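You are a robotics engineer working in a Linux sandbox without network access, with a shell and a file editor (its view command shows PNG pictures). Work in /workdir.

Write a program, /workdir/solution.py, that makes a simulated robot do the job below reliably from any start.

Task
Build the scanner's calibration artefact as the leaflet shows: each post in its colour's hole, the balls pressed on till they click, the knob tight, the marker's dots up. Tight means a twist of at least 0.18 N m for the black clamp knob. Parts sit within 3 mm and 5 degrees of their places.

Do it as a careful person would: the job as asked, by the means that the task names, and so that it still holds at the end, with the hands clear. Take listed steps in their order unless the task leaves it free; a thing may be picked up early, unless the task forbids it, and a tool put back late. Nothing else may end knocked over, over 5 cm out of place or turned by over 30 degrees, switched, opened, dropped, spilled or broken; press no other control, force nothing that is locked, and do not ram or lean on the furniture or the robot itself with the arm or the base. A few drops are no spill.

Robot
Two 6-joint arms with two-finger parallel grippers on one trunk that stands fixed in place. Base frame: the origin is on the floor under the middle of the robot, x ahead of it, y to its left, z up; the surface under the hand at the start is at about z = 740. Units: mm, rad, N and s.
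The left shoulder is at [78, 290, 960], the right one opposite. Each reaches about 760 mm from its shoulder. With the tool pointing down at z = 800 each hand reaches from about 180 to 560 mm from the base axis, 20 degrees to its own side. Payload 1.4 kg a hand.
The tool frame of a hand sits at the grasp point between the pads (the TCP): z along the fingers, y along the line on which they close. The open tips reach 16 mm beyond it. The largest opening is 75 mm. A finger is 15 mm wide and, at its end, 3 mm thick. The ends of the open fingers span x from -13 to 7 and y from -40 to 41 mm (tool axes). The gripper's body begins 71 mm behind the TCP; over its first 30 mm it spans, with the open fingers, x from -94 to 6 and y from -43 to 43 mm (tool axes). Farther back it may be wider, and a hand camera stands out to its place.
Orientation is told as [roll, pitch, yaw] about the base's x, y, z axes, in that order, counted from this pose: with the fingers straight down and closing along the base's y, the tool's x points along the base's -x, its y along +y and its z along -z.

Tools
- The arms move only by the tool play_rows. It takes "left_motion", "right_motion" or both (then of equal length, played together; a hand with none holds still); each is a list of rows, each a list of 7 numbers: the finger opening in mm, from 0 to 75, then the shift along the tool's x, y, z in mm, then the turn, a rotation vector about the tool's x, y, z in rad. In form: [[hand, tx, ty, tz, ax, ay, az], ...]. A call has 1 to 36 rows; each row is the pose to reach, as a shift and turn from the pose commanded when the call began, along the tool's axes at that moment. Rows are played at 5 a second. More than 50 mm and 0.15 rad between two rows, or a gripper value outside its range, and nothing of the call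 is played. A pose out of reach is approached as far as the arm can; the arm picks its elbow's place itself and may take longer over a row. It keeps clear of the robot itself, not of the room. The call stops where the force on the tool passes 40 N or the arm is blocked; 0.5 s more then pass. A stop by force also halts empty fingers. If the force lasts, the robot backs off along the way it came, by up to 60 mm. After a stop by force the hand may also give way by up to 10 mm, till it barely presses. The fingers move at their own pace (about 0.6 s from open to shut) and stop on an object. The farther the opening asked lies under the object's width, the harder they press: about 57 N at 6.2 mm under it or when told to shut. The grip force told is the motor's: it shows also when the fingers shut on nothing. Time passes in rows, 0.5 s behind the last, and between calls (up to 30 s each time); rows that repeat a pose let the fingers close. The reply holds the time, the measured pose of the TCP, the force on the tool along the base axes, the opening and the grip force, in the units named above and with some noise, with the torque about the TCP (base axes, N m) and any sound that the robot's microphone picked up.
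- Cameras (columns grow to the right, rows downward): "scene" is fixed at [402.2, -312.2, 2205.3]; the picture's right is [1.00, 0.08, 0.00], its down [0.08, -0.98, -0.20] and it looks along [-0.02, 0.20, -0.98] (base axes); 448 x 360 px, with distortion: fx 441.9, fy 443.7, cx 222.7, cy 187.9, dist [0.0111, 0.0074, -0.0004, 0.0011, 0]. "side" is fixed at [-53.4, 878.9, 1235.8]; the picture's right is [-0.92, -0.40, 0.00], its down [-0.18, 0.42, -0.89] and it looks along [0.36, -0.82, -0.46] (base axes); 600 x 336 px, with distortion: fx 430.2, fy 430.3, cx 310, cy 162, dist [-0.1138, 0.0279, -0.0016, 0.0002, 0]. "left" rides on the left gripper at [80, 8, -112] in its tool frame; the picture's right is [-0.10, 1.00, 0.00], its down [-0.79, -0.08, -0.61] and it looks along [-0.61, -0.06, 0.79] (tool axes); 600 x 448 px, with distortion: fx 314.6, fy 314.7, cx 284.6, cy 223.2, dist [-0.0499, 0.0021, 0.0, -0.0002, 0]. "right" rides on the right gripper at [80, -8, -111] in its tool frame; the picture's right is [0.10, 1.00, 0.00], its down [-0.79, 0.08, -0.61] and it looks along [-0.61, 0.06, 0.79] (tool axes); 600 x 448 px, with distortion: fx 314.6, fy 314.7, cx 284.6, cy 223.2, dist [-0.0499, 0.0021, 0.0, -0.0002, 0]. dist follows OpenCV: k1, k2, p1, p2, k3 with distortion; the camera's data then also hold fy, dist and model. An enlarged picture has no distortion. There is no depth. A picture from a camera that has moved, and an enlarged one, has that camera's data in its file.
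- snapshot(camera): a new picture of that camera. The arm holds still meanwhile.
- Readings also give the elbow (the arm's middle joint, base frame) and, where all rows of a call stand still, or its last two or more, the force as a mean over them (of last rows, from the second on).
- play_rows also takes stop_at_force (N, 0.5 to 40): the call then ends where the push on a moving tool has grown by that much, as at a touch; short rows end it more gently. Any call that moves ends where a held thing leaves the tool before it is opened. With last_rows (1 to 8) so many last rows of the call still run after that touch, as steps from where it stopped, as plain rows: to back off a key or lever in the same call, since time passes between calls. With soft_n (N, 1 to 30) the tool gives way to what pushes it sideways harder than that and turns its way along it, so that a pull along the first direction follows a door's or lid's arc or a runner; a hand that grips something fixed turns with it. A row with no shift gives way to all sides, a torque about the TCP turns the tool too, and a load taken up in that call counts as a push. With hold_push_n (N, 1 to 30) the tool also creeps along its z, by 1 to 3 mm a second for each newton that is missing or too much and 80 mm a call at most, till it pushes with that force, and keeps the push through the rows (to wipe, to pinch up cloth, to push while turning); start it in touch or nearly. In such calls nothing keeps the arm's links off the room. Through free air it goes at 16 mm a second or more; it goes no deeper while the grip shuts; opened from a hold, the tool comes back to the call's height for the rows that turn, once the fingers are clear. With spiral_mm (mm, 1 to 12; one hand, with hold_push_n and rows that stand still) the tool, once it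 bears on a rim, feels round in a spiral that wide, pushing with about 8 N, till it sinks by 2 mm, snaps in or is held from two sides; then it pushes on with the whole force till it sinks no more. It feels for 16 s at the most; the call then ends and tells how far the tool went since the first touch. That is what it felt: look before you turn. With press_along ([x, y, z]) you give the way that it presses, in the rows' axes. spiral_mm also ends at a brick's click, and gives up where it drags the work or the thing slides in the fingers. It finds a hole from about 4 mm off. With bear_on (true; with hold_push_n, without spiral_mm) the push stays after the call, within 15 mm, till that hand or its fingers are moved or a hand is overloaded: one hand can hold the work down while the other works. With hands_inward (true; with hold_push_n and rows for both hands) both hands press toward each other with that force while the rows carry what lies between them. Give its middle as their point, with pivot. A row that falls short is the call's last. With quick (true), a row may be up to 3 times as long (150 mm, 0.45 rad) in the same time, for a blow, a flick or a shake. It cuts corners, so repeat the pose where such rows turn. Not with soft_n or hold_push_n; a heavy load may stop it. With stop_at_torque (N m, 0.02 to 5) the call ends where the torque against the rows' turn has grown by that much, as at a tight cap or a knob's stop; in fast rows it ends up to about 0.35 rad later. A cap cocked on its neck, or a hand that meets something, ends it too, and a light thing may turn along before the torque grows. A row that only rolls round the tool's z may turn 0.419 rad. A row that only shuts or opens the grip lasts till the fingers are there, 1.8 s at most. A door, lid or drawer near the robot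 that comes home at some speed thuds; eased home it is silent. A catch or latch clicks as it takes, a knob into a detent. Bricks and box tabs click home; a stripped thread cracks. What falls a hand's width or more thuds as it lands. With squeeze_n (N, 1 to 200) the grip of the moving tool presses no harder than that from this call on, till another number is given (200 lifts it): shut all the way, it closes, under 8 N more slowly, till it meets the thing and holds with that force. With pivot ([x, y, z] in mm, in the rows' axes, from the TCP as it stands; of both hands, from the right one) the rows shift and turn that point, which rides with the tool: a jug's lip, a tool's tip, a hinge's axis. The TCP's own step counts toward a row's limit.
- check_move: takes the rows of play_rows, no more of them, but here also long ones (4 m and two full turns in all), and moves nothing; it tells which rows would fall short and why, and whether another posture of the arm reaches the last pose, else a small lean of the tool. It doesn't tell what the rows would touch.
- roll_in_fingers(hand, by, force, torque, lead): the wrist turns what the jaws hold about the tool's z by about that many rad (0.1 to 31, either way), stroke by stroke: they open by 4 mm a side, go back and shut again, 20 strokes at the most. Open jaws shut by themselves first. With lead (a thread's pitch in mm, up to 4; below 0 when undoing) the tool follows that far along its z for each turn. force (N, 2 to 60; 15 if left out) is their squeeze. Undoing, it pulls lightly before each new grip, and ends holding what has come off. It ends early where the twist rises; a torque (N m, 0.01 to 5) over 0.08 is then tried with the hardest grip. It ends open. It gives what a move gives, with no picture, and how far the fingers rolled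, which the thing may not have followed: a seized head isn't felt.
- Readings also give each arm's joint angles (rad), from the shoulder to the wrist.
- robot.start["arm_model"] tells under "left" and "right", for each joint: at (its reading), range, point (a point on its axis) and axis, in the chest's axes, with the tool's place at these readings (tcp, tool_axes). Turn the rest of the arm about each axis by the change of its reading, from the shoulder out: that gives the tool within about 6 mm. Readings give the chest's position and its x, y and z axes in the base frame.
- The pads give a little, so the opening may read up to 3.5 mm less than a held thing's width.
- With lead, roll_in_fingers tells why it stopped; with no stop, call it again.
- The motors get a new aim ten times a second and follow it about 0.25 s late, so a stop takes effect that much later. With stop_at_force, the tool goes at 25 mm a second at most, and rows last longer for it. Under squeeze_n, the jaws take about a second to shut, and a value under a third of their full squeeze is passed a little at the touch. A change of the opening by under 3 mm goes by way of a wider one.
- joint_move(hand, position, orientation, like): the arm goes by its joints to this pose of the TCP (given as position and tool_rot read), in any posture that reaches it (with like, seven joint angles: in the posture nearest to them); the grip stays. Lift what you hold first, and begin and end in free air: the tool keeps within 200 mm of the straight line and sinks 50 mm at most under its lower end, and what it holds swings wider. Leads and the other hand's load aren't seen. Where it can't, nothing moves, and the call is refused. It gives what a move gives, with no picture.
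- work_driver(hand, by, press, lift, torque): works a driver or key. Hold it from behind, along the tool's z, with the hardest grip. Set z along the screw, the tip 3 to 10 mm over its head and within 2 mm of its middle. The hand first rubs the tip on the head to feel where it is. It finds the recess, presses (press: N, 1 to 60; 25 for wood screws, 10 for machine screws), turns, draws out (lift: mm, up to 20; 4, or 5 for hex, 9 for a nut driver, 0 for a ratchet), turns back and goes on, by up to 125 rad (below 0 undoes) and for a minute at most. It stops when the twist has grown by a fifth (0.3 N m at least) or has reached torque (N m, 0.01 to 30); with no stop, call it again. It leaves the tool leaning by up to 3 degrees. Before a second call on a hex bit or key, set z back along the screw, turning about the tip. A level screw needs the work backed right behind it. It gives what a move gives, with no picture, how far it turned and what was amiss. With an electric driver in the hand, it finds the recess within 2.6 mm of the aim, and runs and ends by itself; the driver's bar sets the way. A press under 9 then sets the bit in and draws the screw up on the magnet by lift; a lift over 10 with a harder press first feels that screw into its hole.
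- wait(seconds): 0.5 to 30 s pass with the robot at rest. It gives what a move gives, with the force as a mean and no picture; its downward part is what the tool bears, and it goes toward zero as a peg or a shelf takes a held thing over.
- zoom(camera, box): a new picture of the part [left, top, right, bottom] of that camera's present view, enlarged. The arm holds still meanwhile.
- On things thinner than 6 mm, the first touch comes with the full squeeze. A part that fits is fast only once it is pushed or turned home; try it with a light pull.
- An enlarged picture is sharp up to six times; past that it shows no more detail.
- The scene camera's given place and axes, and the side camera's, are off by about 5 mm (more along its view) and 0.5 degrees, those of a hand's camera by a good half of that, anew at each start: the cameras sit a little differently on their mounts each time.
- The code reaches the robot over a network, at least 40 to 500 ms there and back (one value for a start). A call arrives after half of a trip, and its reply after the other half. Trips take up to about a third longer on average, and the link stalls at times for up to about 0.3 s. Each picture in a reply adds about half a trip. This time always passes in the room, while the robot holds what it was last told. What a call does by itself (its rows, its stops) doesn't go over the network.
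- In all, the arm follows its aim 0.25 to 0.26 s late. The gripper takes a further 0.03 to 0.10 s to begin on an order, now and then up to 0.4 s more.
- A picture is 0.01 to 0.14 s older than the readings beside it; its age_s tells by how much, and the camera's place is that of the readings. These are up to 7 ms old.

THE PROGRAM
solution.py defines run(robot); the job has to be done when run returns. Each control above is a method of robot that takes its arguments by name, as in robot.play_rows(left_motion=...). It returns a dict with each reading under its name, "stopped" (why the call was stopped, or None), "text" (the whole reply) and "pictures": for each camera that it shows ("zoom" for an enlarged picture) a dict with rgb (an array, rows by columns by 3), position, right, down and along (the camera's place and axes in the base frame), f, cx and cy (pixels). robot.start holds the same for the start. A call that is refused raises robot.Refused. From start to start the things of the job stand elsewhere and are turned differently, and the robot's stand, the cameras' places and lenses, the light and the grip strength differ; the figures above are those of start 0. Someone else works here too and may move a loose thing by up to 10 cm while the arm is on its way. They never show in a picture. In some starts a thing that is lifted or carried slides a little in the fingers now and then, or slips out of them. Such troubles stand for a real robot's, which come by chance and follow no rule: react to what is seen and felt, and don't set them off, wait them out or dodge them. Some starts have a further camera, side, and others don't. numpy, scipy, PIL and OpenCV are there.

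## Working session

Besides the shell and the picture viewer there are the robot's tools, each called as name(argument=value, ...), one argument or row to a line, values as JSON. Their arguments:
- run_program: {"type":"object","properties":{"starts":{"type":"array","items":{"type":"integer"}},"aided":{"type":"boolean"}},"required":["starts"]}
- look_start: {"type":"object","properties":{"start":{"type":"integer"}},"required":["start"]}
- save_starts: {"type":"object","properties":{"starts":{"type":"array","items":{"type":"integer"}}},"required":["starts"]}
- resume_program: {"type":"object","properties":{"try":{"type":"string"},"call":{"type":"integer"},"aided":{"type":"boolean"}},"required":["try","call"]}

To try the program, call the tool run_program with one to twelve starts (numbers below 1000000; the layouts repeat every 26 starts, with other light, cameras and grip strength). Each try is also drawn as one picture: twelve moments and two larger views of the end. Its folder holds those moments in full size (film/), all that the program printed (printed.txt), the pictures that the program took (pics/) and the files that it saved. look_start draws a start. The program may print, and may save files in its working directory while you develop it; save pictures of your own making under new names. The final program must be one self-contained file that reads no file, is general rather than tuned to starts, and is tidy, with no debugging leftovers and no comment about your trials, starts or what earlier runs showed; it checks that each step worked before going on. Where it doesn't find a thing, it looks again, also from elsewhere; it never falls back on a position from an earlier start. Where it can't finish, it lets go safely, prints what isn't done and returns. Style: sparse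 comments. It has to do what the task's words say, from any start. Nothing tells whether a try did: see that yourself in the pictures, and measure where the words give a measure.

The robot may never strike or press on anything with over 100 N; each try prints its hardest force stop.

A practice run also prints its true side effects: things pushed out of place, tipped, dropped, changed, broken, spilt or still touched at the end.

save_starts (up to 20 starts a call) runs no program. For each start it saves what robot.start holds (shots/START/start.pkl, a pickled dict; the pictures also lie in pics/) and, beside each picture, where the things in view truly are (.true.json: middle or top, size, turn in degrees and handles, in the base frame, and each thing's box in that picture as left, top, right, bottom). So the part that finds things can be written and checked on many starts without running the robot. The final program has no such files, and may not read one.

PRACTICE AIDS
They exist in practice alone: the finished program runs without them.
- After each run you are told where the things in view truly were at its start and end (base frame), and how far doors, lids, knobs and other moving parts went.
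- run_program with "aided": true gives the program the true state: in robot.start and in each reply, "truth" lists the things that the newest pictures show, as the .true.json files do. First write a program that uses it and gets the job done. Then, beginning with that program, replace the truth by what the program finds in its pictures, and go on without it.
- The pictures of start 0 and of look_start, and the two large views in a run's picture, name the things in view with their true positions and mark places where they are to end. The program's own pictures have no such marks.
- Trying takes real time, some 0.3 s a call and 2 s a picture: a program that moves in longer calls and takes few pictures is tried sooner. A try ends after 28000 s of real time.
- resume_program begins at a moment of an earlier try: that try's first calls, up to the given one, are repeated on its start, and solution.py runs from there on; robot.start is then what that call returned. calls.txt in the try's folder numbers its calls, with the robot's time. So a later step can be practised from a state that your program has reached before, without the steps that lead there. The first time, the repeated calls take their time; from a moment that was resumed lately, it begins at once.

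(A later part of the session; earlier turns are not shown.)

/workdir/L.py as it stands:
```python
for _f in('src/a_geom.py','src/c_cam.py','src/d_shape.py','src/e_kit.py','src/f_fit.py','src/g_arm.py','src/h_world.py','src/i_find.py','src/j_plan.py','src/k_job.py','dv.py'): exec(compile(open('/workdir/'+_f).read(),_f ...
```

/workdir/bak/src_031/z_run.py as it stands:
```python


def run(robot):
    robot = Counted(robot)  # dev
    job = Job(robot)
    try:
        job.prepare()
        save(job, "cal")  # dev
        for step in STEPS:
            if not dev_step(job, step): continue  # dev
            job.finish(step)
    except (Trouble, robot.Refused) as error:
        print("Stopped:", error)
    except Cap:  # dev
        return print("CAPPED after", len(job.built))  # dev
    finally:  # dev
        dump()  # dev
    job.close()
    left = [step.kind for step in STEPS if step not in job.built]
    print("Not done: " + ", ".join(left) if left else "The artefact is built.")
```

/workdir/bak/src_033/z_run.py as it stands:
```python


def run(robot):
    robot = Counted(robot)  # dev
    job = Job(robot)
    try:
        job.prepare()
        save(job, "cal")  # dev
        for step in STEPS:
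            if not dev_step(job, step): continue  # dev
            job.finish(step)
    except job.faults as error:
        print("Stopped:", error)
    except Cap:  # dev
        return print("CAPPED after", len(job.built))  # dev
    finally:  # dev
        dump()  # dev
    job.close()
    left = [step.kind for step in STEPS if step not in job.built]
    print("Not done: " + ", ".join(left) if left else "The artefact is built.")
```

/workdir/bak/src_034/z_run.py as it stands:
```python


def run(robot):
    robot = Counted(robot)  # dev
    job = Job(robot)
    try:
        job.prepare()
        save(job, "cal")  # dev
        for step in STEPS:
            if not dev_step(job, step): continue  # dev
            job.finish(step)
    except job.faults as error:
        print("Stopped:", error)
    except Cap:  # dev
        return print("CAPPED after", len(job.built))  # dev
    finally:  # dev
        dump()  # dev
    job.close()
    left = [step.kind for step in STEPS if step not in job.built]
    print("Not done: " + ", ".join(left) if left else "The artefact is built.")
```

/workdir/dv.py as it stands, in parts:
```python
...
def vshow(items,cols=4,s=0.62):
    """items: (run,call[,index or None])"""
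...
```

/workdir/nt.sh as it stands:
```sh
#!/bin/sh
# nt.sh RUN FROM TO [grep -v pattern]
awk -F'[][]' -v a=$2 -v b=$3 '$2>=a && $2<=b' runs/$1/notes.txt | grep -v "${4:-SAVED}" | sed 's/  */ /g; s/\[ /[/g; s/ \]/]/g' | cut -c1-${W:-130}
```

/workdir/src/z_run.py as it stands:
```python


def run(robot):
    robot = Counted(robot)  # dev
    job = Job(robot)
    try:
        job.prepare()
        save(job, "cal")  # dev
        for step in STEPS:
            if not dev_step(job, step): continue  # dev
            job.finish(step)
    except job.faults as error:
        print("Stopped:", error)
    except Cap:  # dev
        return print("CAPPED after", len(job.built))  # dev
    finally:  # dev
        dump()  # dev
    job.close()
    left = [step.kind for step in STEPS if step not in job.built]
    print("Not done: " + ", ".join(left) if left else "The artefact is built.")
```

run_program(
  starts=[80,87,113,106,118,123,122,105,107,114,104,119],
  aided=true,
)

```text
start 80: the program ran to its end; ended at 1876 s after 863 calls; force stops 0; side effects: none; picture: runs/034_start80/film.png
truly, at the start (base frame, mm): artefact base middle [464.0, 17.0, 775.0], turned -1.0 degrees; long post middle [482.0, 305.0, 796.0], turned -90.0 degrees; medium post middle [482.0, 380.0, 785.0], turned -90.0 degrees; short post middle [588.0, 198.0, 766.0], turned 112.0 degrees; medium post middle [482.0, 230.0, 785.0], turned -90.0 degrees; short post middle [453.0, 242.0, 774.0], turned 92.0 degrees; large step block middle [314.0, 250.0, 754.0], turned -164.0 degrees; medium step block middle [237.0, 377.0, 750.0], turned -84.0 degrees; small step block middle [287.0, -109.0, 746.0], turned -140.0 degrees; dot marker block middle [295.0, -374.0,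 759.0], turned -100.0 degrees; reference ball middle [597.0, -202.0, 758.0], turned 138.0 degrees; reference ball middle [573.0, -134.0, 758.0], turned -105.0 degrees; reference ball middle [576.0, -275.0, 758.0], turned -6.0 degrees; reference ball middle [463.0, -99.0, 754.0], turned -26.0 degrees; reference ball middle [402.0, -332.0, 766.0], turned -38.0 degrees; black clamp knob middle [569.0, 305.0, 752.0], turned -32.0 degrees
truly, at the end (base frame, mm): artefact base middle [464.0, 17.0, 775.0], turned -1.0 degrees; long post middle [373.0, 70.0, 797.0], turned -122.0 degrees; medium post middle [443.0, 69.0, 786.0], turned -136.0 degrees; short post middle [451.0, -35.0, 775.0], turned 83.0 degrees; medium post middle [371.0, -34.0, 786.0], turned -137.0 degrees; short post middle [407.0, 17.0, 775.0], turned 76.0 degrees; large step block middle [527.0, 56.0, 768.0], turned 180.0 degrees; medium step block middle [527.0, 56.0, 780.0], turned 180.0 degrees; small step block middle [527.0, 56.0, 792.0], turned 0.0 degrees; dot marker block middle [525.0, -24.0, 773.0], turned 179.0 degrees; reference ball middle [442.0, 69.0, 832.0], turned 168.0 degrees; reference ball middle [371.0, -34.0, 832.0], turned -76.0 degrees; reference ball middle [407.0, 18.0, 810.0], turned 38.0 degrees; reference ball middle [373.0, 71.0, 854.0], turned 84.0 degrees; reference ball middle [451.0, -35.0, 810.0], turned -9.0 degrees; black clamp knob middle [515.0, 56.0, 810.0], turned -146.0 degrees
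0:45 1:40 2:46 3:271 4:45 5:45 6:32 7:33 8:35 9:29 10:36 11:31 12:36 13:33 14:61 The artefact is built.

start 87: the program ran to its end; ended at 2198 s after 1094 calls; force stops 0; side effects: none; picture: runs/034_start87/film.png
truly, at the start (base frame, mm): artefact base middle [551.0, 61.0, 775.0], turned -97.0 degrees; long post middle [552.0, 340.0, 796.0], turned -92.0 degrees; medium post middle [554.0, 415.0, 785.0], turned -92.0 degrees; short post middle [479.0, 246.0, 774.0], turned 71.0 degrees; medium post middle [549.0, 265.0, 785.0], turned -92.0 degrees; short post middle [444.0, 229.0, 774.0], turned -144.0 degrees; large step block middle [350.0, 238.0, 754.0], turned 79.0 degrees; medium step block middle [470.0, 550.0, 746.0], turned -11.0 degrees; small step block middle [372.0, -85.0, 746.0], turned -40.0 degrees; dot marker block middle [547.0, -431.0, 751.0], turned 36.0 degrees; reference ball middle [566.0, -226.0, 766.0], turned -147.0 degrees; reference ball middle [368.0, -220.0, 766.0], turned -80.0 degrees; reference ball middle [661.0, -357.0, 758.0], turned 163.0 degrees; reference ball middle [494.0, -100.0, 758.0], turned 97.0 degrees; reference ball middle [314.0, -466.0, 754.0], turned -27.0 degrees; black clamp knob middle [299.0, 36.0, 752.0], turned 19.0 degrees
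truly, at the end (base frame, mm): artefact base middle [551.0, 61.0, 775.0], turned -97.0 degrees; long post middle [614.0, 146.0, 797.0], turned -114.0 degrees; medium post middle [510.0, 158.0, 786.0], turned -112.0 degrees; short post middle [558.0, 118.0, 775.0], turned 50.0 degrees; medium post middle [605.0, 77.0, 786.0], turned -114.0 degrees; short post middle [501.0, 79.0, 775.0], turned -166.0 degrees; large step block middle [583.0, -6.0, 768.0], turned 84.0 degrees; medium step block middle [583.0, -6.0, 780.0], turned 83.0 degrees; small step block middle [583.0, -6.0, 792.0], turned 85.0 degrees; dot marker block middle [504.0, 5.0, 773.0], turned 83.0 degrees; reference ball middle [605.0, 76.0, 832.0], turned -108.0 degrees; reference ball middle [501.0, 78.0, 810.0], turned -57.0 degrees; reference ball middle [510.0, 158.0, 832.0], turned -158.0 degrees; reference ball middle [558.0, 118.0, 810.0], turned 120.0 degrees; reference ball middle [614.0, 145.0, 854.0], turned -67.0 degrees; black clamp knob middle [585.0, 7.0, 810.0], turned 16.0 degrees
0:51 1:138 2:37 3:337 4:39 5:47 6:37 7:49 8:32 9:31 10:32 11:42 12:61 13:45 14:67 The artefact is built.

start 113: the program ran to its end; ended at 1942 s after 922 calls; force stops 0; side effects: none; picture: runs/034_start113/film.png
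truly, at the start (base frame, mm): artefact base middle [551.0, 61.0, 775.0], turned -97.0 degrees; long post middle [552.0, 340.0, 796.0], turned -92.0 degrees; medium post middle [554.0, 415.0, 785.0], turned -92.0 degrees; short post middle [479.0, 246.0, 774.0], turned 71.0 degrees; medium post middle [549.0, 265.0, 785.0], turned -92.0 degrees; short post middle [444.0, 229.0, 774.0], turned -144.0 degrees; large step block middle [350.0, 238.0, 754.0], turned 79.0 degrees; medium step block middle [470.0, 550.0, 746.0], turned -11.0 degrees; small step block middle [372.0, -85.0, 746.0], turned -40.0 degrees; dot marker block middle [547.0, -431.0, 751.0], turned 36.0 degrees; reference ball middle [566.0, -226.0, 766.0], turned -147.0 degrees; reference ball middle [368.0, -220.0, 766.0], turned -80.0 degrees; reference ball middle [661.0, -357.0, 758.0], turned 163.0 degrees; reference ball middle [494.0, -100.0, 758.0], turned 97.0 degrees; reference ball middle [314.0, -466.0, 754.0], turned -27.0 degrees; black clamp knob middle [299.0, 36.0, 752.0], turned 19.0 degrees
truly, at the end (base frame, mm): artefact base middle [551.0, 61.0, 775.0], turned -97.0 degrees; long post middle [613.0, 146.0, 797.0], turned -115.0 degrees; medium post middle [510.0, 158.0, 786.0], turned -114.0 degrees; short post middle [501.0, 79.0, 775.0], turned 48.0 degrees; medium post middle [605.0, 76.0, 786.0], turned -114.0 degrees; short post middle [558.0, 118.0, 775.0], turned -167.0 degrees; large step block middle [583.0, -5.0, 768.0], turned 82.0 degrees; medium step block middle [583.0, -6.0, 780.0], turned 83.0 degrees; small step block middle [583.0, -6.0, 792.0], turned -95.0 degrees; dot marker block middle [504.0, 5.0, 773.0], turned 83.0 degrees; reference ball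 middle [510.0, 158.0, 832.0], turned -110.0 degrees; reference ball middle [501.0, 79.0, 810.0], turned -57.0 degrees; reference ball middle [605.0, 76.0, 832.0], turned -158.0 degrees; reference ball middle [557.0, 118.0, 810.0], turned 120.0 degrees; reference ball middle [614.0, 146.0, 854.0], turned -9.0 degrees; black clamp knob middle [585.0, 7.0, 810.0], turned 5.0 degrees
0:67 1:68 2:36 3:274 4:37 5:38 6:33 7:34 8:32 9:44 10:32 11:38 12:40 13:36 14:67 The artefact is built.

start 106: the program ran to its end; ended at 1962 s after 972 calls; force stops 0; side effects: none; picture: runs/034_start106/film.png
truly, at the start (base frame, mm): artefact base middle [464.0, 17.0, 775.0], turned -1.0 degrees; long post middle [482.0, 305.0, 796.0], turned -90.0 degrees; medium post middle [482.0, 380.0, 785.0], turned -90.0 degrees; short post middle [588.0, 198.0, 766.0], turned 112.0 degrees; medium post middle [482.0, 230.0, 785.0], turned -90.0 degrees; short post middle [453.0, 242.0, 774.0], turned 92.0 degrees; large step block middle [314.0, 250.0, 754.0], turned -164.0 degrees; medium step block middle [237.0, 377.0, 750.0], turned -84.0 degrees; small step block middle [287.0, -109.0, 746.0], turned -140.0 degrees; dot marker block middle [295.0, -374.0, 759.0], turned -100.0 degrees; reference ball middle [597.0, -202.0, 758.0], turned 138.0 degrees; reference ball middle [573.0, -134.0, 758.0], turned -105.0 degrees; reference ball middle [576.0, -275.0, 758.0], turned -6.0 degrees; reference ball middle [463.0, -99.0, 754.0], turned -26.0 degrees; reference ball middle [402.0, -332.0, 766.0], turned -38.0 degrees; black clamp knob middle [569.0, 305.0, 752.0], turned -32.0 degrees
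truly, at the end (base frame, mm): artefact base middle [464.0, 17.0, 775.0], turned -1.0 degrees; long post middle [373.0, 70.0, 797.0], turned -122.0 degrees; medium post middle [443.0, 69.0, 786.0], turned -136.0 degrees; short post middle [451.0, -36.0, 775.0], turned 81.0 degrees; medium post middle [371.0, -34.0, 786.0], turned -140.0 degrees; short post middle [407.0, 18.0, 775.0], turned 75.0 degrees; large step block middle [527.0, 55.0, 768.0], turned 179.0 degrees; medium step block middle [526.0, 55.0, 780.0], turned 179.0 degrees; small step block middle [526.0, 56.0, 792.0], turned -1.0 degrees; dot marker block middle [525.0, -25.0, 773.0], turned -1.0 degrees; reference ball middle [370.0, -34.0, 832.0], turned 168.0 degrees; reference ball middle [443.0, 68.0, 832.0], turned -77.0 degrees; reference ball middle [407.0, 18.0, 810.0], turned 37.0 degrees; reference ball middle [373.0, 70.0, 854.0], turned 84.0 degrees; reference ball middle [451.0, -36.0, 810.0], turned -10.0 degrees; black clamp knob middle [515.0, 56.0, 810.0], turned -132.0 degrees
0:79 1:66 2:37 3:252 4:43 5:38 6:33 7:30 8:32 9:112 10:38 11:32 12:36 13:35 14:61 The artefact is built.

start 118: the program ran to its end; ended at 2313 s after 1020 calls; force stops 0; side effects: none; picture: runs/034_start118/film.png
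truly, at the start (base frame, mm): artefact base middle [507.0, -66.0, 775.0], turned -97.0 degrees; long post middle [532.0, 205.0, 796.0], turned -90.0 degrees; medium post middle [532.0, 280.0, 785.0], turned -90.0 degrees; short post middle [649.0, 6.0, 766.0], turned -24.0 degrees; medium post middle [532.0, 130.0, 785.0], turned -90.0 degrees; short post middle [419.0, 380.0, 748.0], turned -1.0 degrees; large step block middle [340.0, 337.0, 753.0], turned 55.0 degrees; medium step block middle [347.0, 12.0, 746.0], turned 153.0 degrees; small step block middle [553.0, -367.0, 754.0], turned 77.0 degrees; dot marker block middle [314.0, -177.0, 751.0], turned 59.0 degrees; reference ball middle [544.0, -469.0, 766.0], turned 93.0 degrees; reference ball middle [446.0, -487.0, 766.0], turned -106.0 degrees; reference ball middle [594.0, -249.0, 758.0], turned -16.0 degrees; reference ball middle [640.0, -53.0, 758.0], turned 158.0 degrees; reference ball middle [451.0, -321.0, 766.0], turned 62.0 degrees; black clamp knob middle [524.0, 356.0, 752.0], turned 135.0 degrees
truly, at the end (base frame, mm): artefact base middle [507.0, -66.0, 775.0], turned -97.0 degrees; long post middle [569.0, 19.0, 797.0], turned -117.0 degrees; medium post middle [561.0, -51.0, 786.0], turned -127.0 degrees; short post middle [513.0, -10.0, 775.0], turned -17.0 degrees; medium post middle [466.0, 31.0, 786.0], turned -112.0 degrees; short post middle [456.0, -49.0, 775.0], turned 3.0 degrees; large step block middle [539.0, -133.0, 768.0], turned -96.0 degrees; medium step block middle [539.0, -133.0, 780.0], turned 83.0 degrees; small step block middle [539.0, -132.0, 792.0], turned 86.0 degrees; dot marker block middle [460.0, -123.0, 773.0], turned -7.0 degrees; reference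 ball middle [466.0, 31.0, 832.0], turned -169.0 degrees; reference ball middle [561.0, -51.0, 832.0], turned -37.0 degrees; reference ball middle [457.0, -49.0, 810.0], turned 8.0 degrees; reference ball middle [569.0, 19.0, 854.0], turned 122.0 degrees; reference ball middle [513.0, -10.0, 810.0], turned 116.0 degrees; black clamp knob middle [541.0, -121.0, 810.0], turned 25.0 degrees
0:115 1:78 2:32 3:246 4:30 5:63 6:86 7:48 8:34 9:61 10:42 11:31 12:35 13:32 14:36 The artefact is built.

start 123: the program ran to its end; ended at 1959 s after 916 calls; force stops 0; side effects: none; picture: runs/034_start123/film.png
truly, at the start (base frame, mm): artefact base middle [531.0, -6.0, 775.0], turned 93.0 degrees; long post middle [543.0, 312.0, 796.0], turned -91.0 degrees; medium post middle [545.0, 387.0, 785.0], turned -91.0 degrees; short post middle [592.0, 325.0, 774.0], turned -42.0 degrees; medium post middle [542.0, 237.0, 785.0], turned -91.0 degrees; short post middle [304.0, 28.0, 766.0], turned -160.0 degrees; large step block middle [351.0, 468.0, 751.0], turned 141.0 degrees; medium step block middle [271.0, 307.0, 746.0], turned 90.0 degrees; small step block middle [377.0, -491.0, 746.0], turned 158.0 degrees; dot marker block middle [566.0, -394.0, 759.0], turned -15.0 degrees; reference ball middle [434.0, -206.0, 766.0], turned 24.0 degrees; reference ball middle [322.0, -142.0, 758.0], turned 172.0 degrees; reference ball middle [342.0, -302.0, 766.0], turned 87.0 degrees; reference ball middle [669.0, -237.0, 758.0], turned -88.0 degrees; reference ball middle [389.0, -118.0, 758.0], turned 102.0 degrees; black clamp knob middle [442.0, 308.0, 760.0], turned -126.0 degrees
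truly, at the end (base frame, mm): artefact base middle [531.0, -6.0, 775.0], turned 93.0 degrees; long post middle [485.0, -101.0, 797.0], turned -133.0 degrees; medium post middle [588.0, -95.0, 786.0], turned -147.0 degrees; short post middle [584.0, -15.0, 775.0], turned -26.0 degrees; medium post middle [480.0, -31.0, 786.0], turned -118.0 degrees; short post middle [534.0, -63.0, 775.0], turned 173.0 degrees; large step block middle [488.0, 54.0, 768.0], turned 93.0 degrees; medium step block middle [488.0, 54.0, 780.0], turned 93.0 degrees; small step block middle [488.0, 54.0, 792.0], turned -86.0 degrees; dot marker block middle [568.0, 58.0, 773.0], turned 93.0 degrees; reference ball middle [584.0, -15.0, 810.0], turned 11.0 degrees; reference ball middle [534.0, -63.0, 810.0], turned -170.0 degrees; reference ball middle [480.0, -30.0, 832.0], turned 120.0 degrees; reference ball middle [485.0, -101.0, 854.0], turned -70.0 degrees; reference ball middle [588.0, -95.0, 832.0], turned 89.0 degrees; black clamp knob middle [489.0, 42.0, 810.0], turned 124.0 degrees
0:44 1:46 2:64 3:239 4:65 5:36 6:40 7:29 8:55 9:57 10:44 11:40 12:39 13:36 14:36 The artefact is built.

start 122: the program ran to its end; ended at 1775 s after 763 calls; force stops 0; side effects: none; picture: runs/034_start122/film.png
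truly, at the start (base frame, mm): artefact base middle [337.0, 50.0, 775.0], turned 180.0 degrees; long post middle [478.0, 304.0, 796.0], turned -88.0 degrees; medium post middle [475.0, 379.0, 785.0], turned -88.0 degrees; short post middle [577.0, 303.0, 766.0], turned -41.0 degrees; medium post middle [481.0, 229.0, 785.0], turned -88.0 degrees; short post middle [514.0, 479.0, 748.0], turned -180.0 degrees; large step block middle [306.0, 451.0, 751.0], turned 31.0 degrees; medium step block middle [560.0, 210.0, 751.0], turned 176.0 degrees; small step block middle [344.0, -87.0, 746.0], turned -83.0 degrees; dot marker block middle [323.0, -191.0, 758.0], turned 4.0 degrees; reference ball middle [268.0, -115.0, 758.0], turned -146.0 degrees; reference ball middle [228.0, -305.0, 758.0], turned -159.0 degrees; reference ball middle [464.0, -388.0, 766.0], turned -70.0 degrees; reference ball middle [301.0, -290.0, 766.0], turned 61.0 degrees; reference ball middle [577.0, -53.0, 758.0], turned 144.0 degrees; black clamp knob middle [518.0, 304.0, 760.0], turned 13.0 degrees
truly, at the end (base frame, mm): artefact base middle [337.0, 50.0, 775.0], turned 180.0 degrees; long post middle [429.0, -2.0, 797.0], turned -131.0 degrees; medium post middle [359.0, -2.0, 786.0], turned -148.0 degrees; short post middle [394.0, 50.0, 775.0], turned -71.0 degrees; medium post middle [429.0, 102.0, 786.0], turned -105.0 degrees; short post middle [349.0, 102.0, 775.0], turned -87.0 degrees; large step block middle [276.0, 10.0, 768.0], turned 0.0 degrees; medium step block middle [275.0, 10.0, 780.0], turned 180.0 degrees; small step block middle [275.0, 10.0, 792.0], turned 0.0 degrees; dot marker block middle [275.0, 91.0, 773.0], turned 0.0 degrees; reference ball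 middle [349.0, 102.0, 810.0], turned -115.0 degrees; reference ball middle [429.0, -2.0, 854.0], turned 142.0 degrees; reference ball middle [394.0, 50.0, 810.0], turned -10.0 degrees; reference ball middle [429.0, 102.0, 832.0], turned 61.0 degrees; reference ball middle [358.0, -2.0, 832.0], turned 159.0 degrees; black clamp knob middle [287.0, 10.0, 810.0], turned -66.0 degrees
0:38 1:31 2:35 3:168 4:32 5:31 6:85 7:39 8:27 9:50 10:40 11:37 12:39 13:33 14:33 The artefact is built.

start 105: the program ran to its end; ended at 1912 s after 889 calls; force stops 0; side effects: none; picture: runs/034_start105/film.png
truly, at the start (base frame, mm): artefact base middle [349.0, -60.0, 775.0], turned -97.0 degrees; long post middle [486.0, 278.0, 796.0], turned -90.0 degrees; medium post middle [486.0, 353.0, 785.0], turned -90.0 degrees; short post middle [395.0, 324.0, 774.0], turned 38.0 degrees; medium post middle [486.0, 203.0, 785.0], turned -90.0 degrees; short post middle [269.0, 203.0, 774.0], turned -47.0 degrees; large step block middle [291.0, 365.0, 754.0], turned 88.0 degrees; medium step block middle [548.0, 223.0, 753.0], turned 112.0 degrees; small step block middle [543.0, -9.0, 746.0], turned 172.0 degrees; dot marker block middle [359.0, -414.0, 759.0], turned -93.0 degrees; reference ball middle [390.0, -315.0, 766.0], turned 156.0 degrees; reference ball middle [238.0, -337.0, 758.0], turned 26.0 degrees; reference ball middle [530.0, -158.0, 755.0], turned 59.0 degrees; reference ball middle [582.0, -336.0, 758.0], turned 101.0 degrees; reference ball middle [644.0, -349.0, 758.0], turned -6.0 degrees; black clamp knob middle [402.0, 103.0, 752.0], turned 173.0 degrees
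truly, at the end (base frame, mm): artefact base middle [349.0, -60.0, 775.0], turned -97.0 degrees; long post middle [412.0, 25.0, 797.0], turned -126.0 degrees; medium post middle [403.0, -44.0, 786.0], turned -142.0 degrees; short post middle [356.0, -3.0, 775.0], turned -14.0 degrees; medium post middle [308.0, 38.0, 786.0], turned -115.0 degrees; short post middle [298.0, -42.0, 775.0], turned -40.0 degrees; large step block middle [381.0, -126.0, 768.0], turned -97.0 degrees; medium step block middle [381.0, -126.0, 780.0], turned 83.0 degrees; small step block middle [381.0, -127.0, 792.0], turned 83.0 degrees; dot marker block middle [302.0, -117.0, 773.0], turned -97.0 degrees; reference ball middle [298.0, -42.0, 810.0], turned -151.0 degrees; reference ball middle [412.0, 26.0, 854.0], turned 65.0 degrees; reference ball middle [309.0, 38.0, 832.0], turned 65.0 degrees; reference ball middle [355.0, -3.0, 810.0], turned 139.0 degrees; reference ball middle [404.0, -44.0, 832.0], turned 33.0 degrees; black clamp knob middle [383.0, -114.0, 810.0], turned 106.0 degrees
0:40 1:38 2:34 3:173 4:42 5:45 6:49 7:40 8:104 9:53 10:39 11:32 12:43 13:61 14:51 The artefact is built.

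start 107: the program ran to its end; ended at 2229 s after 966 calls; force stops 0; side effects: none; picture: runs/034_start107/film.png
truly, at the start (base frame, mm): artefact base middle [425.0, -23.0, 775.0], turned -90.0 degrees; long post middle [441.0, 277.0, 796.0], turned -88.0 degrees; medium post middle [438.0, 352.0, 785.0], turned -88.0 degrees; short post middle [186.0, 206.0, 766.0], turned 76.0 degrees; medium post middle [444.0, 202.0, 785.0], turned -88.0 degrees; short post middle [590.0, 349.0, 766.0], turned 77.0 degrees; large step block middle [525.0, 273.0, 751.0], turned 20.0 degrees; medium step block middle [215.0, 74.0, 746.0], turned 151.0 degrees; small step block middle [289.0, -484.0, 746.0], turned 149.0 degrees; dot marker block middle [217.0, -104.0, 751.0], turned 169.0 degrees; reference ball middle [388.0, -250.0, 766.0], turned 174.0 degrees; reference ball middle [562.0, -432.0, 758.0], turned 8.0 degrees; reference ball middle [317.0, -241.0, 766.0], turned 73.0 degrees; reference ball middle [370.0, -166.0, 755.0], turned -44.0 degrees; reference ball middle [271.0, -18.0, 758.0], turned 175.0 degrees; black clamp knob middle [415.0, 460.0, 752.0], turned 38.0 degrees
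truly, at the end (base frame, mm): artefact base middle [425.0, -23.0, 775.0], turned -90.0 degrees; long post middle [477.0, 69.0, 797.0], turned -117.0 degrees; medium post middle [373.0, 69.0, 786.0], turned -118.0 degrees; short post middle [373.0, -11.0, 775.0], turned -42.0 degrees; medium post middle [477.0, -1.0, 786.0], turned -104.0 degrees; short post middle [425.0, 34.0, 775.0], turned 45.0 degrees; large step block middle [465.0, -84.0, 768.0], turned -91.0 degrees; medium step block middle [465.0, -84.0, 780.0], turned -91.0 degrees; small step block middle [465.0, -85.0, 792.0], turned -90.0 degrees; dot marker block middle [386.0, -85.0, 773.0], turned -90.0 degrees; reference ball middle [373.0, 69.0, 832.0], turned -145.0 degrees; reference ball middle [425.0, 34.0, 810.0], turned 68.0 degrees; reference ball middle [477.0, -1.0, 832.0], turned 74.0 degrees; reference ball middle [478.0, 69.0, 854.0], turned 26.0 degrees; reference ball middle [373.0, -11.0, 810.0], turned -170.0 degrees; black clamp knob middle [465.0, -73.0, 810.0], turned -53.0 degrees
0:47 1:42 2:39 3:197 4:33 5:47 6:119 7:37 8:29 9:52 10:34 11:37 12:54 13:57 14:97 The artefact is built.

start 114: the program ran to its end; ended at 2151 s after 1049 calls; force stops 0; side effects: none; picture: runs/034_start114/film.png
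truly, at the start (base frame, mm): artefact base middle [420.0, -122.0, 775.0], turned -17.0 degrees; long post middle [482.0, 205.0, 796.0], turned -90.0 degrees; medium post middle [482.0, 280.0, 785.0], turned -90.0 degrees; short post middle [517.0, 205.0, 774.0], turned 5.0 degrees; medium post middle [482.0, 130.0, 785.0], turned -90.0 degrees; short post middle [322.0, 51.0, 766.0], turned 0.0 degrees; large step block middle [239.0, 255.0, 751.0], turned -79.0 degrees; medium step block middle [348.0, 273.0, 754.0], turned -98.0 degrees; small step block middle [598.0, -327.0, 746.0], turned -148.0 degrees; dot marker block middle [379.0, -272.0, 757.0], turned 15.0 degrees; reference ball middle [299.0, -585.0, 758.0], turned 73.0 degrees; reference ball middle [657.0, -529.0, 758.0], turned -160.0 degrees; reference ball middle [481.0, -367.0, 766.0], turned -169.0 degrees; reference ball middle [262.0, -199.0, 755.0], turned 20.0 degrees; reference ball middle [240.0, -471.0, 758.0], turned -106.0 degrees; black clamp knob middle [556.0, 56.0, 752.0], turned 90.0 degrees
truly, at the end (base frame, mm): artefact base middle [420.0, -121.0, 775.0], turned -17.0 degrees; long post middle [347.0, -45.0, 797.0], turned -137.0 degrees; medium post middle [317.0, -145.0, 786.0], turned -141.0 degrees; short post middle [366.0, -105.0, 775.0], turned 48.0 degrees; medium post middle [414.0, -66.0, 786.0], turned -106.0 degrees; short post middle [394.0, -168.0, 775.0], turned 92.0 degrees; large step block middle [490.0, -101.0, 768.0], turned 163.0 degrees; medium step block middle [491.0, -101.0, 780.0], turned 164.0 degrees; small step block middle [491.0, -101.0, 792.0], turned 163.0 degrees; dot marker block middle [468.0, -178.0, 773.0], turned 73.0 degrees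; reference ball middle [365.0, -105.0, 810.0], turned 147.0 degrees; reference ball middle [317.0, -145.0, 832.0], turned -101.0 degrees; reference ball middle [394.0, -168.0, 810.0], turned -81.0 degrees; reference ball middle [346.0, -45.0, 854.0], turned 172.0 degrees; reference ball middle [414.0, -66.0, 832.0], turned -80.0 degrees; black clamp knob middle [480.0, -97.0, 810.0], turned 16.0 degrees
0:78 1:55 2:43 3:206 4:31 5:127 6:68 7:36 8:45 9:32 10:47 11:36 12:35 13:93 14:65 The artefact is built.

start 104: the program ran to its end; ended at 1952 s after 793 calls; force stops 0; side effects: none; picture: runs/034_start104/film.png
truly, at the start (base frame, mm): artefact base middle [387.0, 62.0, 775.0], turned -94.0 degrees; long post middle [441.0, 364.0, 796.0], turned -84.0 degrees; medium post middle [432.0, 439.0, 785.0], turned -84.0 degrees; short post middle [223.0, 191.0, 766.0], turned -167.0 degrees; medium post middle [449.0, 290.0, 785.0], turned -84.0 degrees; short post middle [327.0, 466.0, 774.0], turned -66.0 degrees; large step block middle [233.0, 290.0, 754.0], turned -177.0 degrees; medium step block middle [200.0, 42.0, 746.0], turned -179.0 degrees; small step block middle [526.0, -32.0, 746.0], turned 35.0 degrees; dot marker block middle [316.0, -246.0, 759.0], turned 48.0 degrees; reference ball middle [242.0, -312.0, 766.0], turned -28.0 degrees; reference ball middle [197.0, -41.0, 758.0], turned 32.0 degrees; reference ball middle [481.0, -424.0, 758.0], turned -63.0 degrees; reference ball middle [416.0, -293.0, 766.0], turned -24.0 degrees; reference ball middle [435.0, -109.0, 758.0], turned -29.0 degrees; black clamp knob middle [212.0, 139.0, 752.0], turned -172.0 degrees
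truly, at the end (base frame, mm): artefact base middle [387.0, 62.0, 775.0], turned -94.0 degrees; long post middle [445.0, 150.0, 797.0], turned -102.0 degrees; medium post middle [341.0, 157.0, 786.0], turned -134.0 degrees; short post middle [335.0, 77.0, 775.0], turned 159.0 degrees; medium post middle [440.0, 80.0, 786.0], turned -118.0 degrees; short post middle [390.0, 119.0, 775.0], turned -130.0 degrees; large step block middle [422.0, -2.0, 768.0], turned -94.0 degrees; medium step block middle [422.0, -3.0, 780.0], turned -94.0 degrees; small step block middle [422.0, -2.0, 792.0], turned 86.0 degrees; dot marker block middle [342.0, 3.0, 773.0], turned 86.0 degrees; reference ball middle [341.0, 157.0, 832.0], turned -47.0 degrees; reference ball middle [445.0, 151.0, 854.0], turned 115.0 degrees; reference ball middle [391.0, 119.0, 810.0], turned 8.0 degrees; reference ball middle [336.0, 78.0, 810.0], turned 32.0 degrees; reference ball middle [440.0, 80.0, 832.0], turned -64.0 degrees; black clamp knob middle [423.0, 9.0, 810.0], turned -102.0 degrees
0:41 1:55 2:37 3:183 4:35 5:41 6:36 7:38 8:54 9:53 10:37 11:31 12:36 13:34 14:37 The artefact is built.

start 119: the program ran to its end; ended at 1667 s after 802 calls; force stops 0; side effects: none; picture: runs/034_start119/film.png
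truly, at the start (base frame, mm): artefact base middle [455.0, 133.0, 775.0], turned -92.0 degrees; long post middle [488.0, 408.0, 796.0], turned -91.0 degrees; medium post middle [490.0, 483.0, 785.0], turned -91.0 degrees; short post middle [371.0, 431.0, 774.0], turned -15.0 degrees; medium post middle [487.0, 333.0, 785.0], turned -91.0 degrees; short post middle [231.0, 448.0, 766.0], turned 26.0 degrees; large step block middle [575.0, 408.0, 751.0], turned -153.0 degrees; medium step block middle [263.0, 145.0, 746.0], turned 110.0 degrees; small step block middle [274.0, -60.0, 750.0], turned 141.0 degrees; dot marker block middle [328.0, -221.0, 759.0], turned 52.0 degrees; reference ball middle [572.0, -81.0, 758.0], turned -114.0 degrees; reference ball middle [314.0, -138.0, 766.0], turned 139.0 degrees; reference ball middle [390.0, -309.0, 766.0], turned -9.0 degrees; reference ball middle [389.0, -108.0, 766.0], turned -70.0 degrees; reference ball middle [629.0, -219.0, 758.0], turned -144.0 degrees; black clamp knob middle [327.0, 246.0, 752.0], turned 163.0 degrees
truly, at the end (base frame, mm): artefact base middle [455.0, 133.0, 775.0], turned -92.0 degrees; long post middle [509.0, 223.0, 797.0], turned -122.0 degrees; medium post middle [405.0, 226.0, 786.0], turned -137.0 degrees; short post middle [456.0, 190.0, 775.0], turned -61.0 degrees; medium post middle [507.0, 153.0, 786.0], turned -108.0 degrees; short post middle [403.0, 146.0, 775.0], turned 10.0 degrees; large step block middle [493.0, 69.0, 768.0], turned 87.0 degrees; medium step block middle [493.0, 70.0, 780.0], turned 88.0 degrees; small step block middle [493.0, 69.0, 792.0], turned 88.0 degrees; dot marker block middle [413.0, 71.0, 773.0], turned 88.0 degrees; reference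 ball middle [507.0, 153.0, 832.0], turned -100.0 degrees; reference ball middle [456.0, 190.0, 810.0], turned -177.0 degrees; reference ball middle [405.0, 226.0, 832.0], turned 64.0 degrees; reference ball middle [403.0, 146.0, 810.0], turned -56.0 degrees; reference ball middle [509.0, 223.0, 854.0], turned -55.0 degrees; black clamp knob middle [493.0, 81.0, 810.0], turned 113.0 degrees
0:71 1:34 2:36 3:182 4:40 5:38 6:42 7:33 8:34 9:32 10:38 11:34 12:34 13:42 14:63 The artefact is built.
```

```bash
cd /workdir; for d in runs/034_start*; do echo "== $d"; grep -E "TROUBLE|FAILED|blocked|SHORT|REFUSED|thud|crack|stopped" $d/notes.txt | cut -c1-170; done
```

```text
== runs/034_start104
== runs/034_start105
== runs/034_start106
[57] SHORT [ 16.83  16.21 149.54 -11.87 109.49  23.31] -9.52
[59] TROUBLE Trouble('the arm fell short') [([357.0, 308.0, 754.0], -168.0, 0)] 
[68] TROUBLE Lost('the grey block is not where it was') [([357.0, 308.0, 754.0], -168.0, 0)] 
[131]    reply play_rows stopped in row 8 (left hand): the held thing left the tool; the commanded pose is now the measured one
[131] TROUBLE Lost('the orange block has slipped out') [([247.0, 381.0, 751.0], -73.0, 9)] 
== runs/034_start107
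[450] TROUBLE Lost('the red post is not where it was') [([186.0, 206.0, 766.0], 76.0, 0), ([425.0, 35.0, 775.0], 46.0, 0)] 
[502] SHORT [ 30.3    9.35 138.11  44.85  88.16  12.45] -4.29
[504] TROUBLE Trouble('the arm fell short') [([186.0, 206.0, 766.0], 76.0, 0), ([425.0, 35.0, 775.0], 46.0, 0)] 
[511] SHORT [ 30.98   2.68 133.15  56.77  88.17  12.94] -0.51
[513] TROUBLE Trouble('the arm fell short') [([186.0, 206.0, 766.0], 76.0, 0), ([425.0, 35.0, 775.0], 46.0, 0)] 
[521] SHORT [ 30.81   5.39 152.01  23.53  91.66  28.3 ] 3.60
[523] TROUBLE Trouble('the arm fell short') [([186.0, 206.0, 766.0], 76.0, 0), ([425.0, 35.0, 775.0], 46.0, 0)] 
[769] TROUBLE Trouble('the fingers missed the ball') [([409.0, -299.0, 766.0], 170.0, 0), ([425.0, 34.0, 810.0], 68.0, 0), ([317.0, -241.0, 766.0], 73.0, 0), ([370.0, -16
[812] TROUBLE Lost('the ball is not where it was') [([409.0, -299.0, 766.0], 170.0, 0), ([425.0, 34.0, 810.0], 68.0, 0), ([477.0, -1.0, 832.0], 74.0, 0), ([370.0, -166.0,
== runs/034_start113
== runs/034_start114
[61]    reply play_rows stopped in row 9 (left hand): the held thing left the tool; the commanded pose is now the measured one
[61] TROUBLE Lost('the grey block has slipped out') [([254.0, 257.0, 754.0], -82.0, 13)] 
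[474] TROUBLE Trouble('the red post is far from its place') [([517.0, 205.0, 774.0], 5.0, 0), ([371.0, -104.0, 812.0], -18.0, 2)] 
[520] TROUBLE Trouble('the red post is far from its place') [([517.0, 205.0, 774.0], 5.0, 0), ([374.0, -100.0, 822.0], -19.0, 22)] 
[536] TROUBLE Lost('the red post is not where it was') [([517.0, 205.0, 774.0], 5.0, 0), ([310.0, -371.0, 756.0], 86.0, 90)] 
[600] TROUBLE Trouble('the fingers missed the red post') [([365.0, -105.0, 775.0], 48.0, 0), ([307.0, -373.0, 756.0], 85.0, 90)] 
[915] SHORT [ 23.05  -6.47 155.24  -6.51  75.81 -13.27] -16.69
[917] TROUBLE Trouble('the arm fell short') [([365.0, -105.0, 810.0], 147.0, 0), ([292.0, -161.0, 839.0], -102.0, 14), ([394.0, -168.0, 810.0], -81.0, 0), ([262.0, -199.0
[930] SHORT [ 23.58  -7.7  157.69 -10.01  76.34 -13.51] -9.63
[932] TROUBLE Trouble('the arm fell short') [([365.0, -105.0, 810.0], 147.0, 0), ([298.0, -159.0, 850.0], -102.0, 9), ([394.0, -169.0, 810.0], -81.0, 0), ([262.0, -199.0,
== runs/034_start118
[166] TROUBLE Lost('the orange block is not where it was') [([299.0, 17.0, 746.0], 155.0, 0)] 
[565] TROUBLE Trouble('the fingers missed the red post') [([649.0, 6.0, 766.0], -24.0, 0), ([419.0, 380.0, 748.0], -1.0, 90)] 
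[600]    reply play_rows stopped in row 5 (right hand): the arm was blocked; the commanded pose is now the measured one
[734]    reply play_rows stopped in row 5 (left hand): the arm was blocked; the commanded pose is now the measured one
== runs/034_start119
== runs/034_start122
== runs/034_start123
[565]    reply play_rows stopped in row 5 (left hand): the arm was blocked; the commanded pose is now the measured one
== runs/034_start80
== runs/034_start87
[130] TROUBLE Trouble('the fingers missed the orange block') [([368.0, 4.0, 746.0], -28.0, 0)] 
[140] TROUBLE Lost('the orange block is not where it was') [([368.0, 4.0, 746.0], -28.0, 0)] 
```

```bash
cd /workdir; for d in runs/034_start*; do echo "$d $(grep -c ' stroke ' $d/notes.txt) | $(grep ' turning ' $d/notes.txt | cut -c1-60 | tr '\n' ' ') | $(grep ' stroke ' $d/notes.txt | tail -4 | awk '{print $4"/"$5"/"$6}' | tr '\n' ' ')"; done; cat final.py
```

```text
runs/034_start104 52 | [211] turning left [  72. -144.   12.]  | 2105.62/0.07/0 2148.59/0.10/0 2191.56/0.24/0 2205.89/0.38/1 
runs/034_start105 59 | [180] turning right [144. -84.   0.]  | 2137.94/0.05/0 2180.92/0.13/0 2223.89/0.48/0 2238.21/0.62/1 
runs/034_start106 66 | [255] turning left [ 24. -78.  42.]  | 2142.00/0.04/0 2184.97/0.15/0 2227.94/0.60/0 2242.27/0.43/1 
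runs/034_start107 53 | [205] turning right [138. -78.   6.]  | 2148.59/0.09/0 2191.56/0.24/0 2205.89/0.36/1 2220.21/0.41/2 
runs/034_start113 55 | [249] turning left [ 12. -72.  42.]  | 2184.00/0.18/0 2226.97/0.48/0 2241.30/0.35/1 2255.62/0.58/2 
runs/034_start114 53 | [268] turning right [132. -84.   6.]  | 2148.59/0.02/0 2191.56/0.16/0 2234.54/0.55/0 2248.86/0.38/1 
runs/034_start118 57 | [330] turning right [102. -60.  24.]  | 2191.94/0.20/0 2234.92/0.36/0 2249.24/0.36/1 2263.56/0.55/2 
runs/034_start119 53 | [215] turning left [  78. -138.    6.]  | 2148.59/0.08/0 2191.56/0.30/0 2205.89/0.34/1 2220.21/0.38/2 
runs/034_start122 60 | [171] turning left [  60. -162.    0.]  | 2126.92/0.03/0 2169.89/0.14/0 2212.86/0.61/0 2227.18/0.65/1 
runs/034_start123 60 | [244] turning left [  42. -108.   24.]  | 2142.97/0.06/0 2185.94/0.23/0 2200.27/0.32/1 2214.59/0.52/2 
runs/034_start80 66 | [197] turning left [ 24. -78.  42.]  | 2142.00/0.03/0 2184.97/0.11/0 2227.94/0.38/0 2242.27/0.50/1 
runs/034_start87 58 | [309] turning left [ 12. -66.  42.]  | 2148.97/0.04/0 2184.00/0.18/0 2226.97/0.36/0 2241.30/0.40/1 
import re,ast
files=[f for f in open('lib.txt').read().split() if f!='x_dev.py']+['z_run.py']
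src=''.join(open('src/'+f).read() for f in files)
src=''.join(l for l in src.splitlines(True) if not l.rstrip().endswith('# dev'))
src=src.replace('except self.robot.Refused as error:','except self.robot.Refused:')
src=re.sub(r'\n{4,}','\n\n\n',src)
ast.parse(src); open('solution.py','w').write(src)
print(len(src.splitlines()),'lines;',[w for w in('note(','keep(','DEV','tru(','dev','truth','pickle','open(') if w in src])
```

```bash
cd /workdir; W=150 ./nt.sh 034_start114 440 625 "trim\|CREPT\|SAVED" | cut -c1-150 | head -150
```

```text
[440] held 0.65 [-2.23 -0.1 0.61 0.23 -0.31 -0.06]
[443] held 0.60 [-0.07 0.03 0.06 -0.13 0.19 -0.1]
[444] base 0.53 [-0.23 -0.22 2.3 -0.31 0.03 0.11]
[444] aim [-10.73 -1.18 -21.25] [0. 2.89 0. 0.54 -0.48 -0.19] 0.27
[449] held 0.62 [-0.01 0.03 0.15 -0.2 -0.01 0.03]
[450] base 0.54 [-0.14 0.05 1.5 -0.12 0.32 -0.03]
[450] aim [-4.85 -1.25 -11.53] [0. 1.57 0. 0.06 -0.02 -0.15] 0.15
[451] pecked [-0.64 -0.37 -6.73]
[452] pressed 6
[454] held 0.64 [0.01 0.12 0.05 0.2 0.02 0.07]
[455] base 0.54 [0.35 -0.76 1.11 -0.27 0.11 0.02]
[455] IN PLACE? [-0.09 0.07 0.26 0.44 -0.03 0.1] True
[459] sight marker 0.70 [-0.53 -0.57 -1.95] [0.08 0.03 -0.07]
[460] base 0.63 [-0.92 -1.62 0.42 -0.21 0.27 -0.04]
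[460] PLACED 0.70 [0.11 -0.72 -0.79 0.38 -0.02 0.09]
[460] STEP 5 red post 21.60 min
[460] plan red post 1.00 0.86 right True (array([326., 53., 766.]), 12)
[462] sight red post 0.73 [2.09 0.89 -0.71] [0.84 -0.48 -0.09]
[462] level -0.79 0.00 True
[466] sight red post 0.61 [0.3 -0.03 1.65] [0.37 -0.23 -0.01]
[466] around [2.16 1.81 0.85 0.04 0.6 -0.11] 182
[469] shut 14.40 [0.56 -0.61 2.35 0.49 0.15 -0.03]
[471] held 0.08 [-0.16 -0.24 -0.29 -0.04 0.03 0.]
[473] held 0.36 [13.66 14.31 -14.64 17.63 -14.5 0.6]
[474] base 0.65 [-1.52 0.13 0.16 0.13 0.49 0.36]
[474] aim [-25.74 -13.84 -8.72] [0. 0.76 0. 5.2 -0.47 0.] 19.18
[474] TROUBLE Trouble('the red post is far from its place') [([517.0, 205.0, 774.0], 5.0, 0), ([371.0, -104.0, 812.0], -18.0, 2)] 
[478] held 0.35 [-0.07 0.13 -0.18 -0.03 0.42 -0.01]
[479] base 0.66 [-1.38 1.39 3.04 -0.07 0.49 0.47]
[479] aim [-14.31 -6.82 -26.17] [0. 4.2 0. 0.76 -0.48 0.] 0.21
[483] held 0.33 [0.03 0.06 -0.03 0.18 -0.18 0.01]
[484] base 0.70 [-0.34 1.02 2.81 -0.16 0.29 0.5]
[484] aim [-4.91 -4.74 -11.69] [0. 1.9 0. 0.16 0.36 0.] 0.60
[489] pecked [-4.89 -2.85 -8.89]
[491] sink -20.57 -7.57 0
[492] pressed 6
[493] pressed 14
[495] held 0.21 [-0.39 -0.19 0.28 -0.46 0.35 -0.02]
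[496] base 0.75 [-0.09 0.89 3.04 -0.19 0.29 0.39]
[496] IN PLACE? [3.41 6.16 -10.55 0.96 -0.24 -0.] False
[496] touch -23.57 0.93 -0.80
[498] held 0.36 [0.46 0.32 -0.86 0.22 -0.11 0.01]
[499] base 0.69 [-0.28 -0.02 1.96 -0.26 0.4 0.43]
[499] aim [-8.59 -7.26 -12.2] [0. 2.13 0. 0.91 0.41 0.] 1.69
[502] held 0.36 [0.01 -0.02 0.02 0.1 -0.09 0.01]
[503] base 0.67 [-0.9 -0.44 1.82 -0.23 0.61 0.32]
[503] aim [-11.46 -6.29 -23.71] [0. 3.81 0. 0.41 -0.19 0.] 0.24
[508] held 0.31 [0. 0.01 0.05 0.09 -0.1 0.01]
[509] base 0.72 [-0.45 0.48 3.01 -0.1 0.48 0.36]
[509] aim [-5.59 -2.97 -12.71] [0. 2.03 0. 0.02 -0.12 0.] 0.19
[510] pecked [-4.97 -3.22 -10.27]
[512] sink -22.64 -9.64 0
[513] pressed 6
[514] pressed 14
[516] held 0.16 [-0.33 -0.1 0.75 0.11 0.05 0.]
[517] base 0.74 [0.59 0.38 2.95 -0.16 0.22 0.31]
[517] IN PLACE? [7.77 10.85 -17.01 1.9 -0.77 -0.] False
[517] touch -30.04 0.93 -0.80
[519] held 0.49 [4.24 5.08 -6.95 13.03 -10.86 0.89]
[520] base 0.68 [0.24 0.1 1.92 -0.17 0.28 0.37]
[520] aim [-17.13 -13.05 -5.97] [0. 1.53 0. 3.23 0.51 0.] 14.44
[520] TROUBLE Trouble('the red post is far from its place') [([517.0, 205.0, 774.0], 5.0, 0), ([374.0, -100.0, 822.0], -19.0, 22)] 
[524] held 0.45 [-0.04 -0.01 -1.12 0.29 0.11 0.01]
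[527] put down [275. -345. 748.12] 1.00 False -10.97
[530] plan red post 1.00 1.09 right True (array([260., -339., 774.]), 6)
[532] sight red post 0.12 [10.13 -12.06 3.52] [0.07 -0.06 -0.]
[534] sight red post 0.07 [0.58 21.52 1.78] [0.01 0.03 -0.]
[536] sight red post 0.17 [-6.17 -8.8 0.92] [0.09 -0.65 -0.01]
[536] TROUBLE Lost('the red post is not where it was') [([517.0, 205.0, 774.0], 5.0, 0), ([310.0, -371.0, 756.0], 86.0, 90)] 
[554] found red post [(0.56, [313.0, -369.0, 756.0], 0), (0.53, [523.0, 208.0, 772.0], 1), (0.22, [522.0, 209.0, 754.0], 0)]
[554] found yellow post [(0.63, [488.0, 284.0, 783.0], 1), (0.6, [488.0, 133.0, 784.0], 1), (0.18, [486.0, 282.0, 754.0], 0)]
[554] found blue post [(0.27, [488.0, 208.0, 795.0], 1), (0.11, [342.0, -39.0, 810.0], 1)]
[554] found ball [(0.78, [487.0, -366.0, 767.0], 1), (0.58, [244.0, -469.0, 760.0], 1), (0.5, [303.0, -585.0, 760.0], 1), (0.45, [663.0, -530.0, 760.0
[554] plan red post 1.00 2.32 left True (array([523., 208., 772.]), 18)
[555] SYNC MOVED [-0.18 0.45 -1.04 -0.73 -0.43 -0.06]
[558] sight red post 0.78 [0.36 -1.72 -4.54] [-0.63 -0.11 -0.03]
[558] level -4.39 0.23 True
[562] sight red post 0.69 [-3.44 0.36 1.87] [-0.45 0.16 -0.06]
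[562] around [0.15 4.19 1.9 -0.61 0.46 -0.16] 188
[564] shut 14.40 [1.46 -0.71 0.94 0.51 0.68 -0.59]
[566] held 0.66 [0.14 1.28 0.52 0.44 -0.16 -0.]
[568] held 0.57 [0.06 1.47 0.81 2.05 -0.12 -0.01]
[569] base 0.59 [0.65 -0.76 5.1 -0.42 -0.03 -0.03]
[569] aim [-1.99 2.16 -28.93] [0. 3.4 0. -1.58 -0.06 0.] 1.69
[571] held 0.53 [0. 0.08 0.07 0.05 0. -0.]
[572] base 0.71 [-0.15 -0.86 1.08 -0.33 0.18 -0.09]
[572] aim [-4.56 4.71 -17.86] [0. 2. 0. -0.01 -0.18 0.] 0.40
[575] pecked [-0.43 0.68 -6.18]
[577] sink -11.76 1.24 0
[578] pressed 6
[579] pressed 14
[581] held 0.38 [-0.05 -0.58 -1.54 1.81 -0.05 -0.01]
[582] base 0.69 [-0.63 -2.58 2.57 -0.34 -0.12 -0.13]
[582] IN PLACE? [-0.01 -0.38 -1.53 2.28 0.31 0.] True
[586] sight red post 0.55 [1. -0.01 -0.77] [-2.93 -2.73 0.18]
[587] base 0.73 [-0.3 -1.69 0.49 -0.35 0.14 -0.07]
[587] PLACED 0.55 [0.01 -1.16 -0.6 -1.88 0.16 -0.]
[587] STEP 6 red post 26.40 min
[587] plan red post 1.00 12.01 right False (array([313., -369., 756.]), -30)
[589] ADRIFT [-1.1 0.34 -0.33 -1.07 -0.85 -0.87]
[591] SYNC MOVED [-0.11 0.18 -0.88 -0.09 -0.11 0.]
[594] sight red post 0.71 [1.2 -2.58 -0.14] [0.02 0.21 0.46]
[594] level -0.28 0.54 True
[598] sight red post 0.73 [1.95 0.03 2.85] [0.02 0.3 0.]
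[598] around [1.76 0.96 1.78 -0.15 -0.01 0.06] 162
[600] shut 0.00 [5. 0.28 -5.27 -0.17 -0.01 0.15]
[600] TROUBLE Trouble('the fingers missed the red post') [([365.0, -105.0, 775.0], 48.0, 0), ([307.0, -373.0, 756.0], 85.0, 90)] 
[603] plan red post 1.00 15.75 right False (array([316., -372., 759.]), -30)
[605] sight red post 0.73 [-5.34 0. -3.] [-0. -0.01 -0.99]
[605] level -0.60 0.54 True
[609] sight red post 0.71 [3.38 -0.11 2.36] [-0.04 -0.45 0.24]
[609] around [5.64 0.23 6.2 -0.28 1.37 0.01] 162
[611] shut 14.50 [0.92 -0.25 0.4 -0.19 -0.81 0.15]
[613] held 0.51 [-0.86 -1.21 -1.1 1.28 -1.08 0.]
[616] held 0.54 [2.27 0.19 -0.1 0.53 -1.02 0.02]
[618] put down [290. 105. 747.91] 1.00 [0. 0. 0.] -1.80
[621] plan red post 1.00 0.87 right True (array([288., 103., 774.]), 12)
[623] sight red post 0.74 [2.75 0.05 0.79] [1.13 -0.39 -0.11]
[623] level 0.18 8.11 True
```

```bash
cd /workdir; python3 - <<'EOF'
exec(open('L.py').read())
vshow([('034_start114',466),('034_start114',471),('034_start114',473),('034_start114',483),('034_start114',495),('034_start114',519)],3,0.8)
EOF
```

```text
(no output)
```

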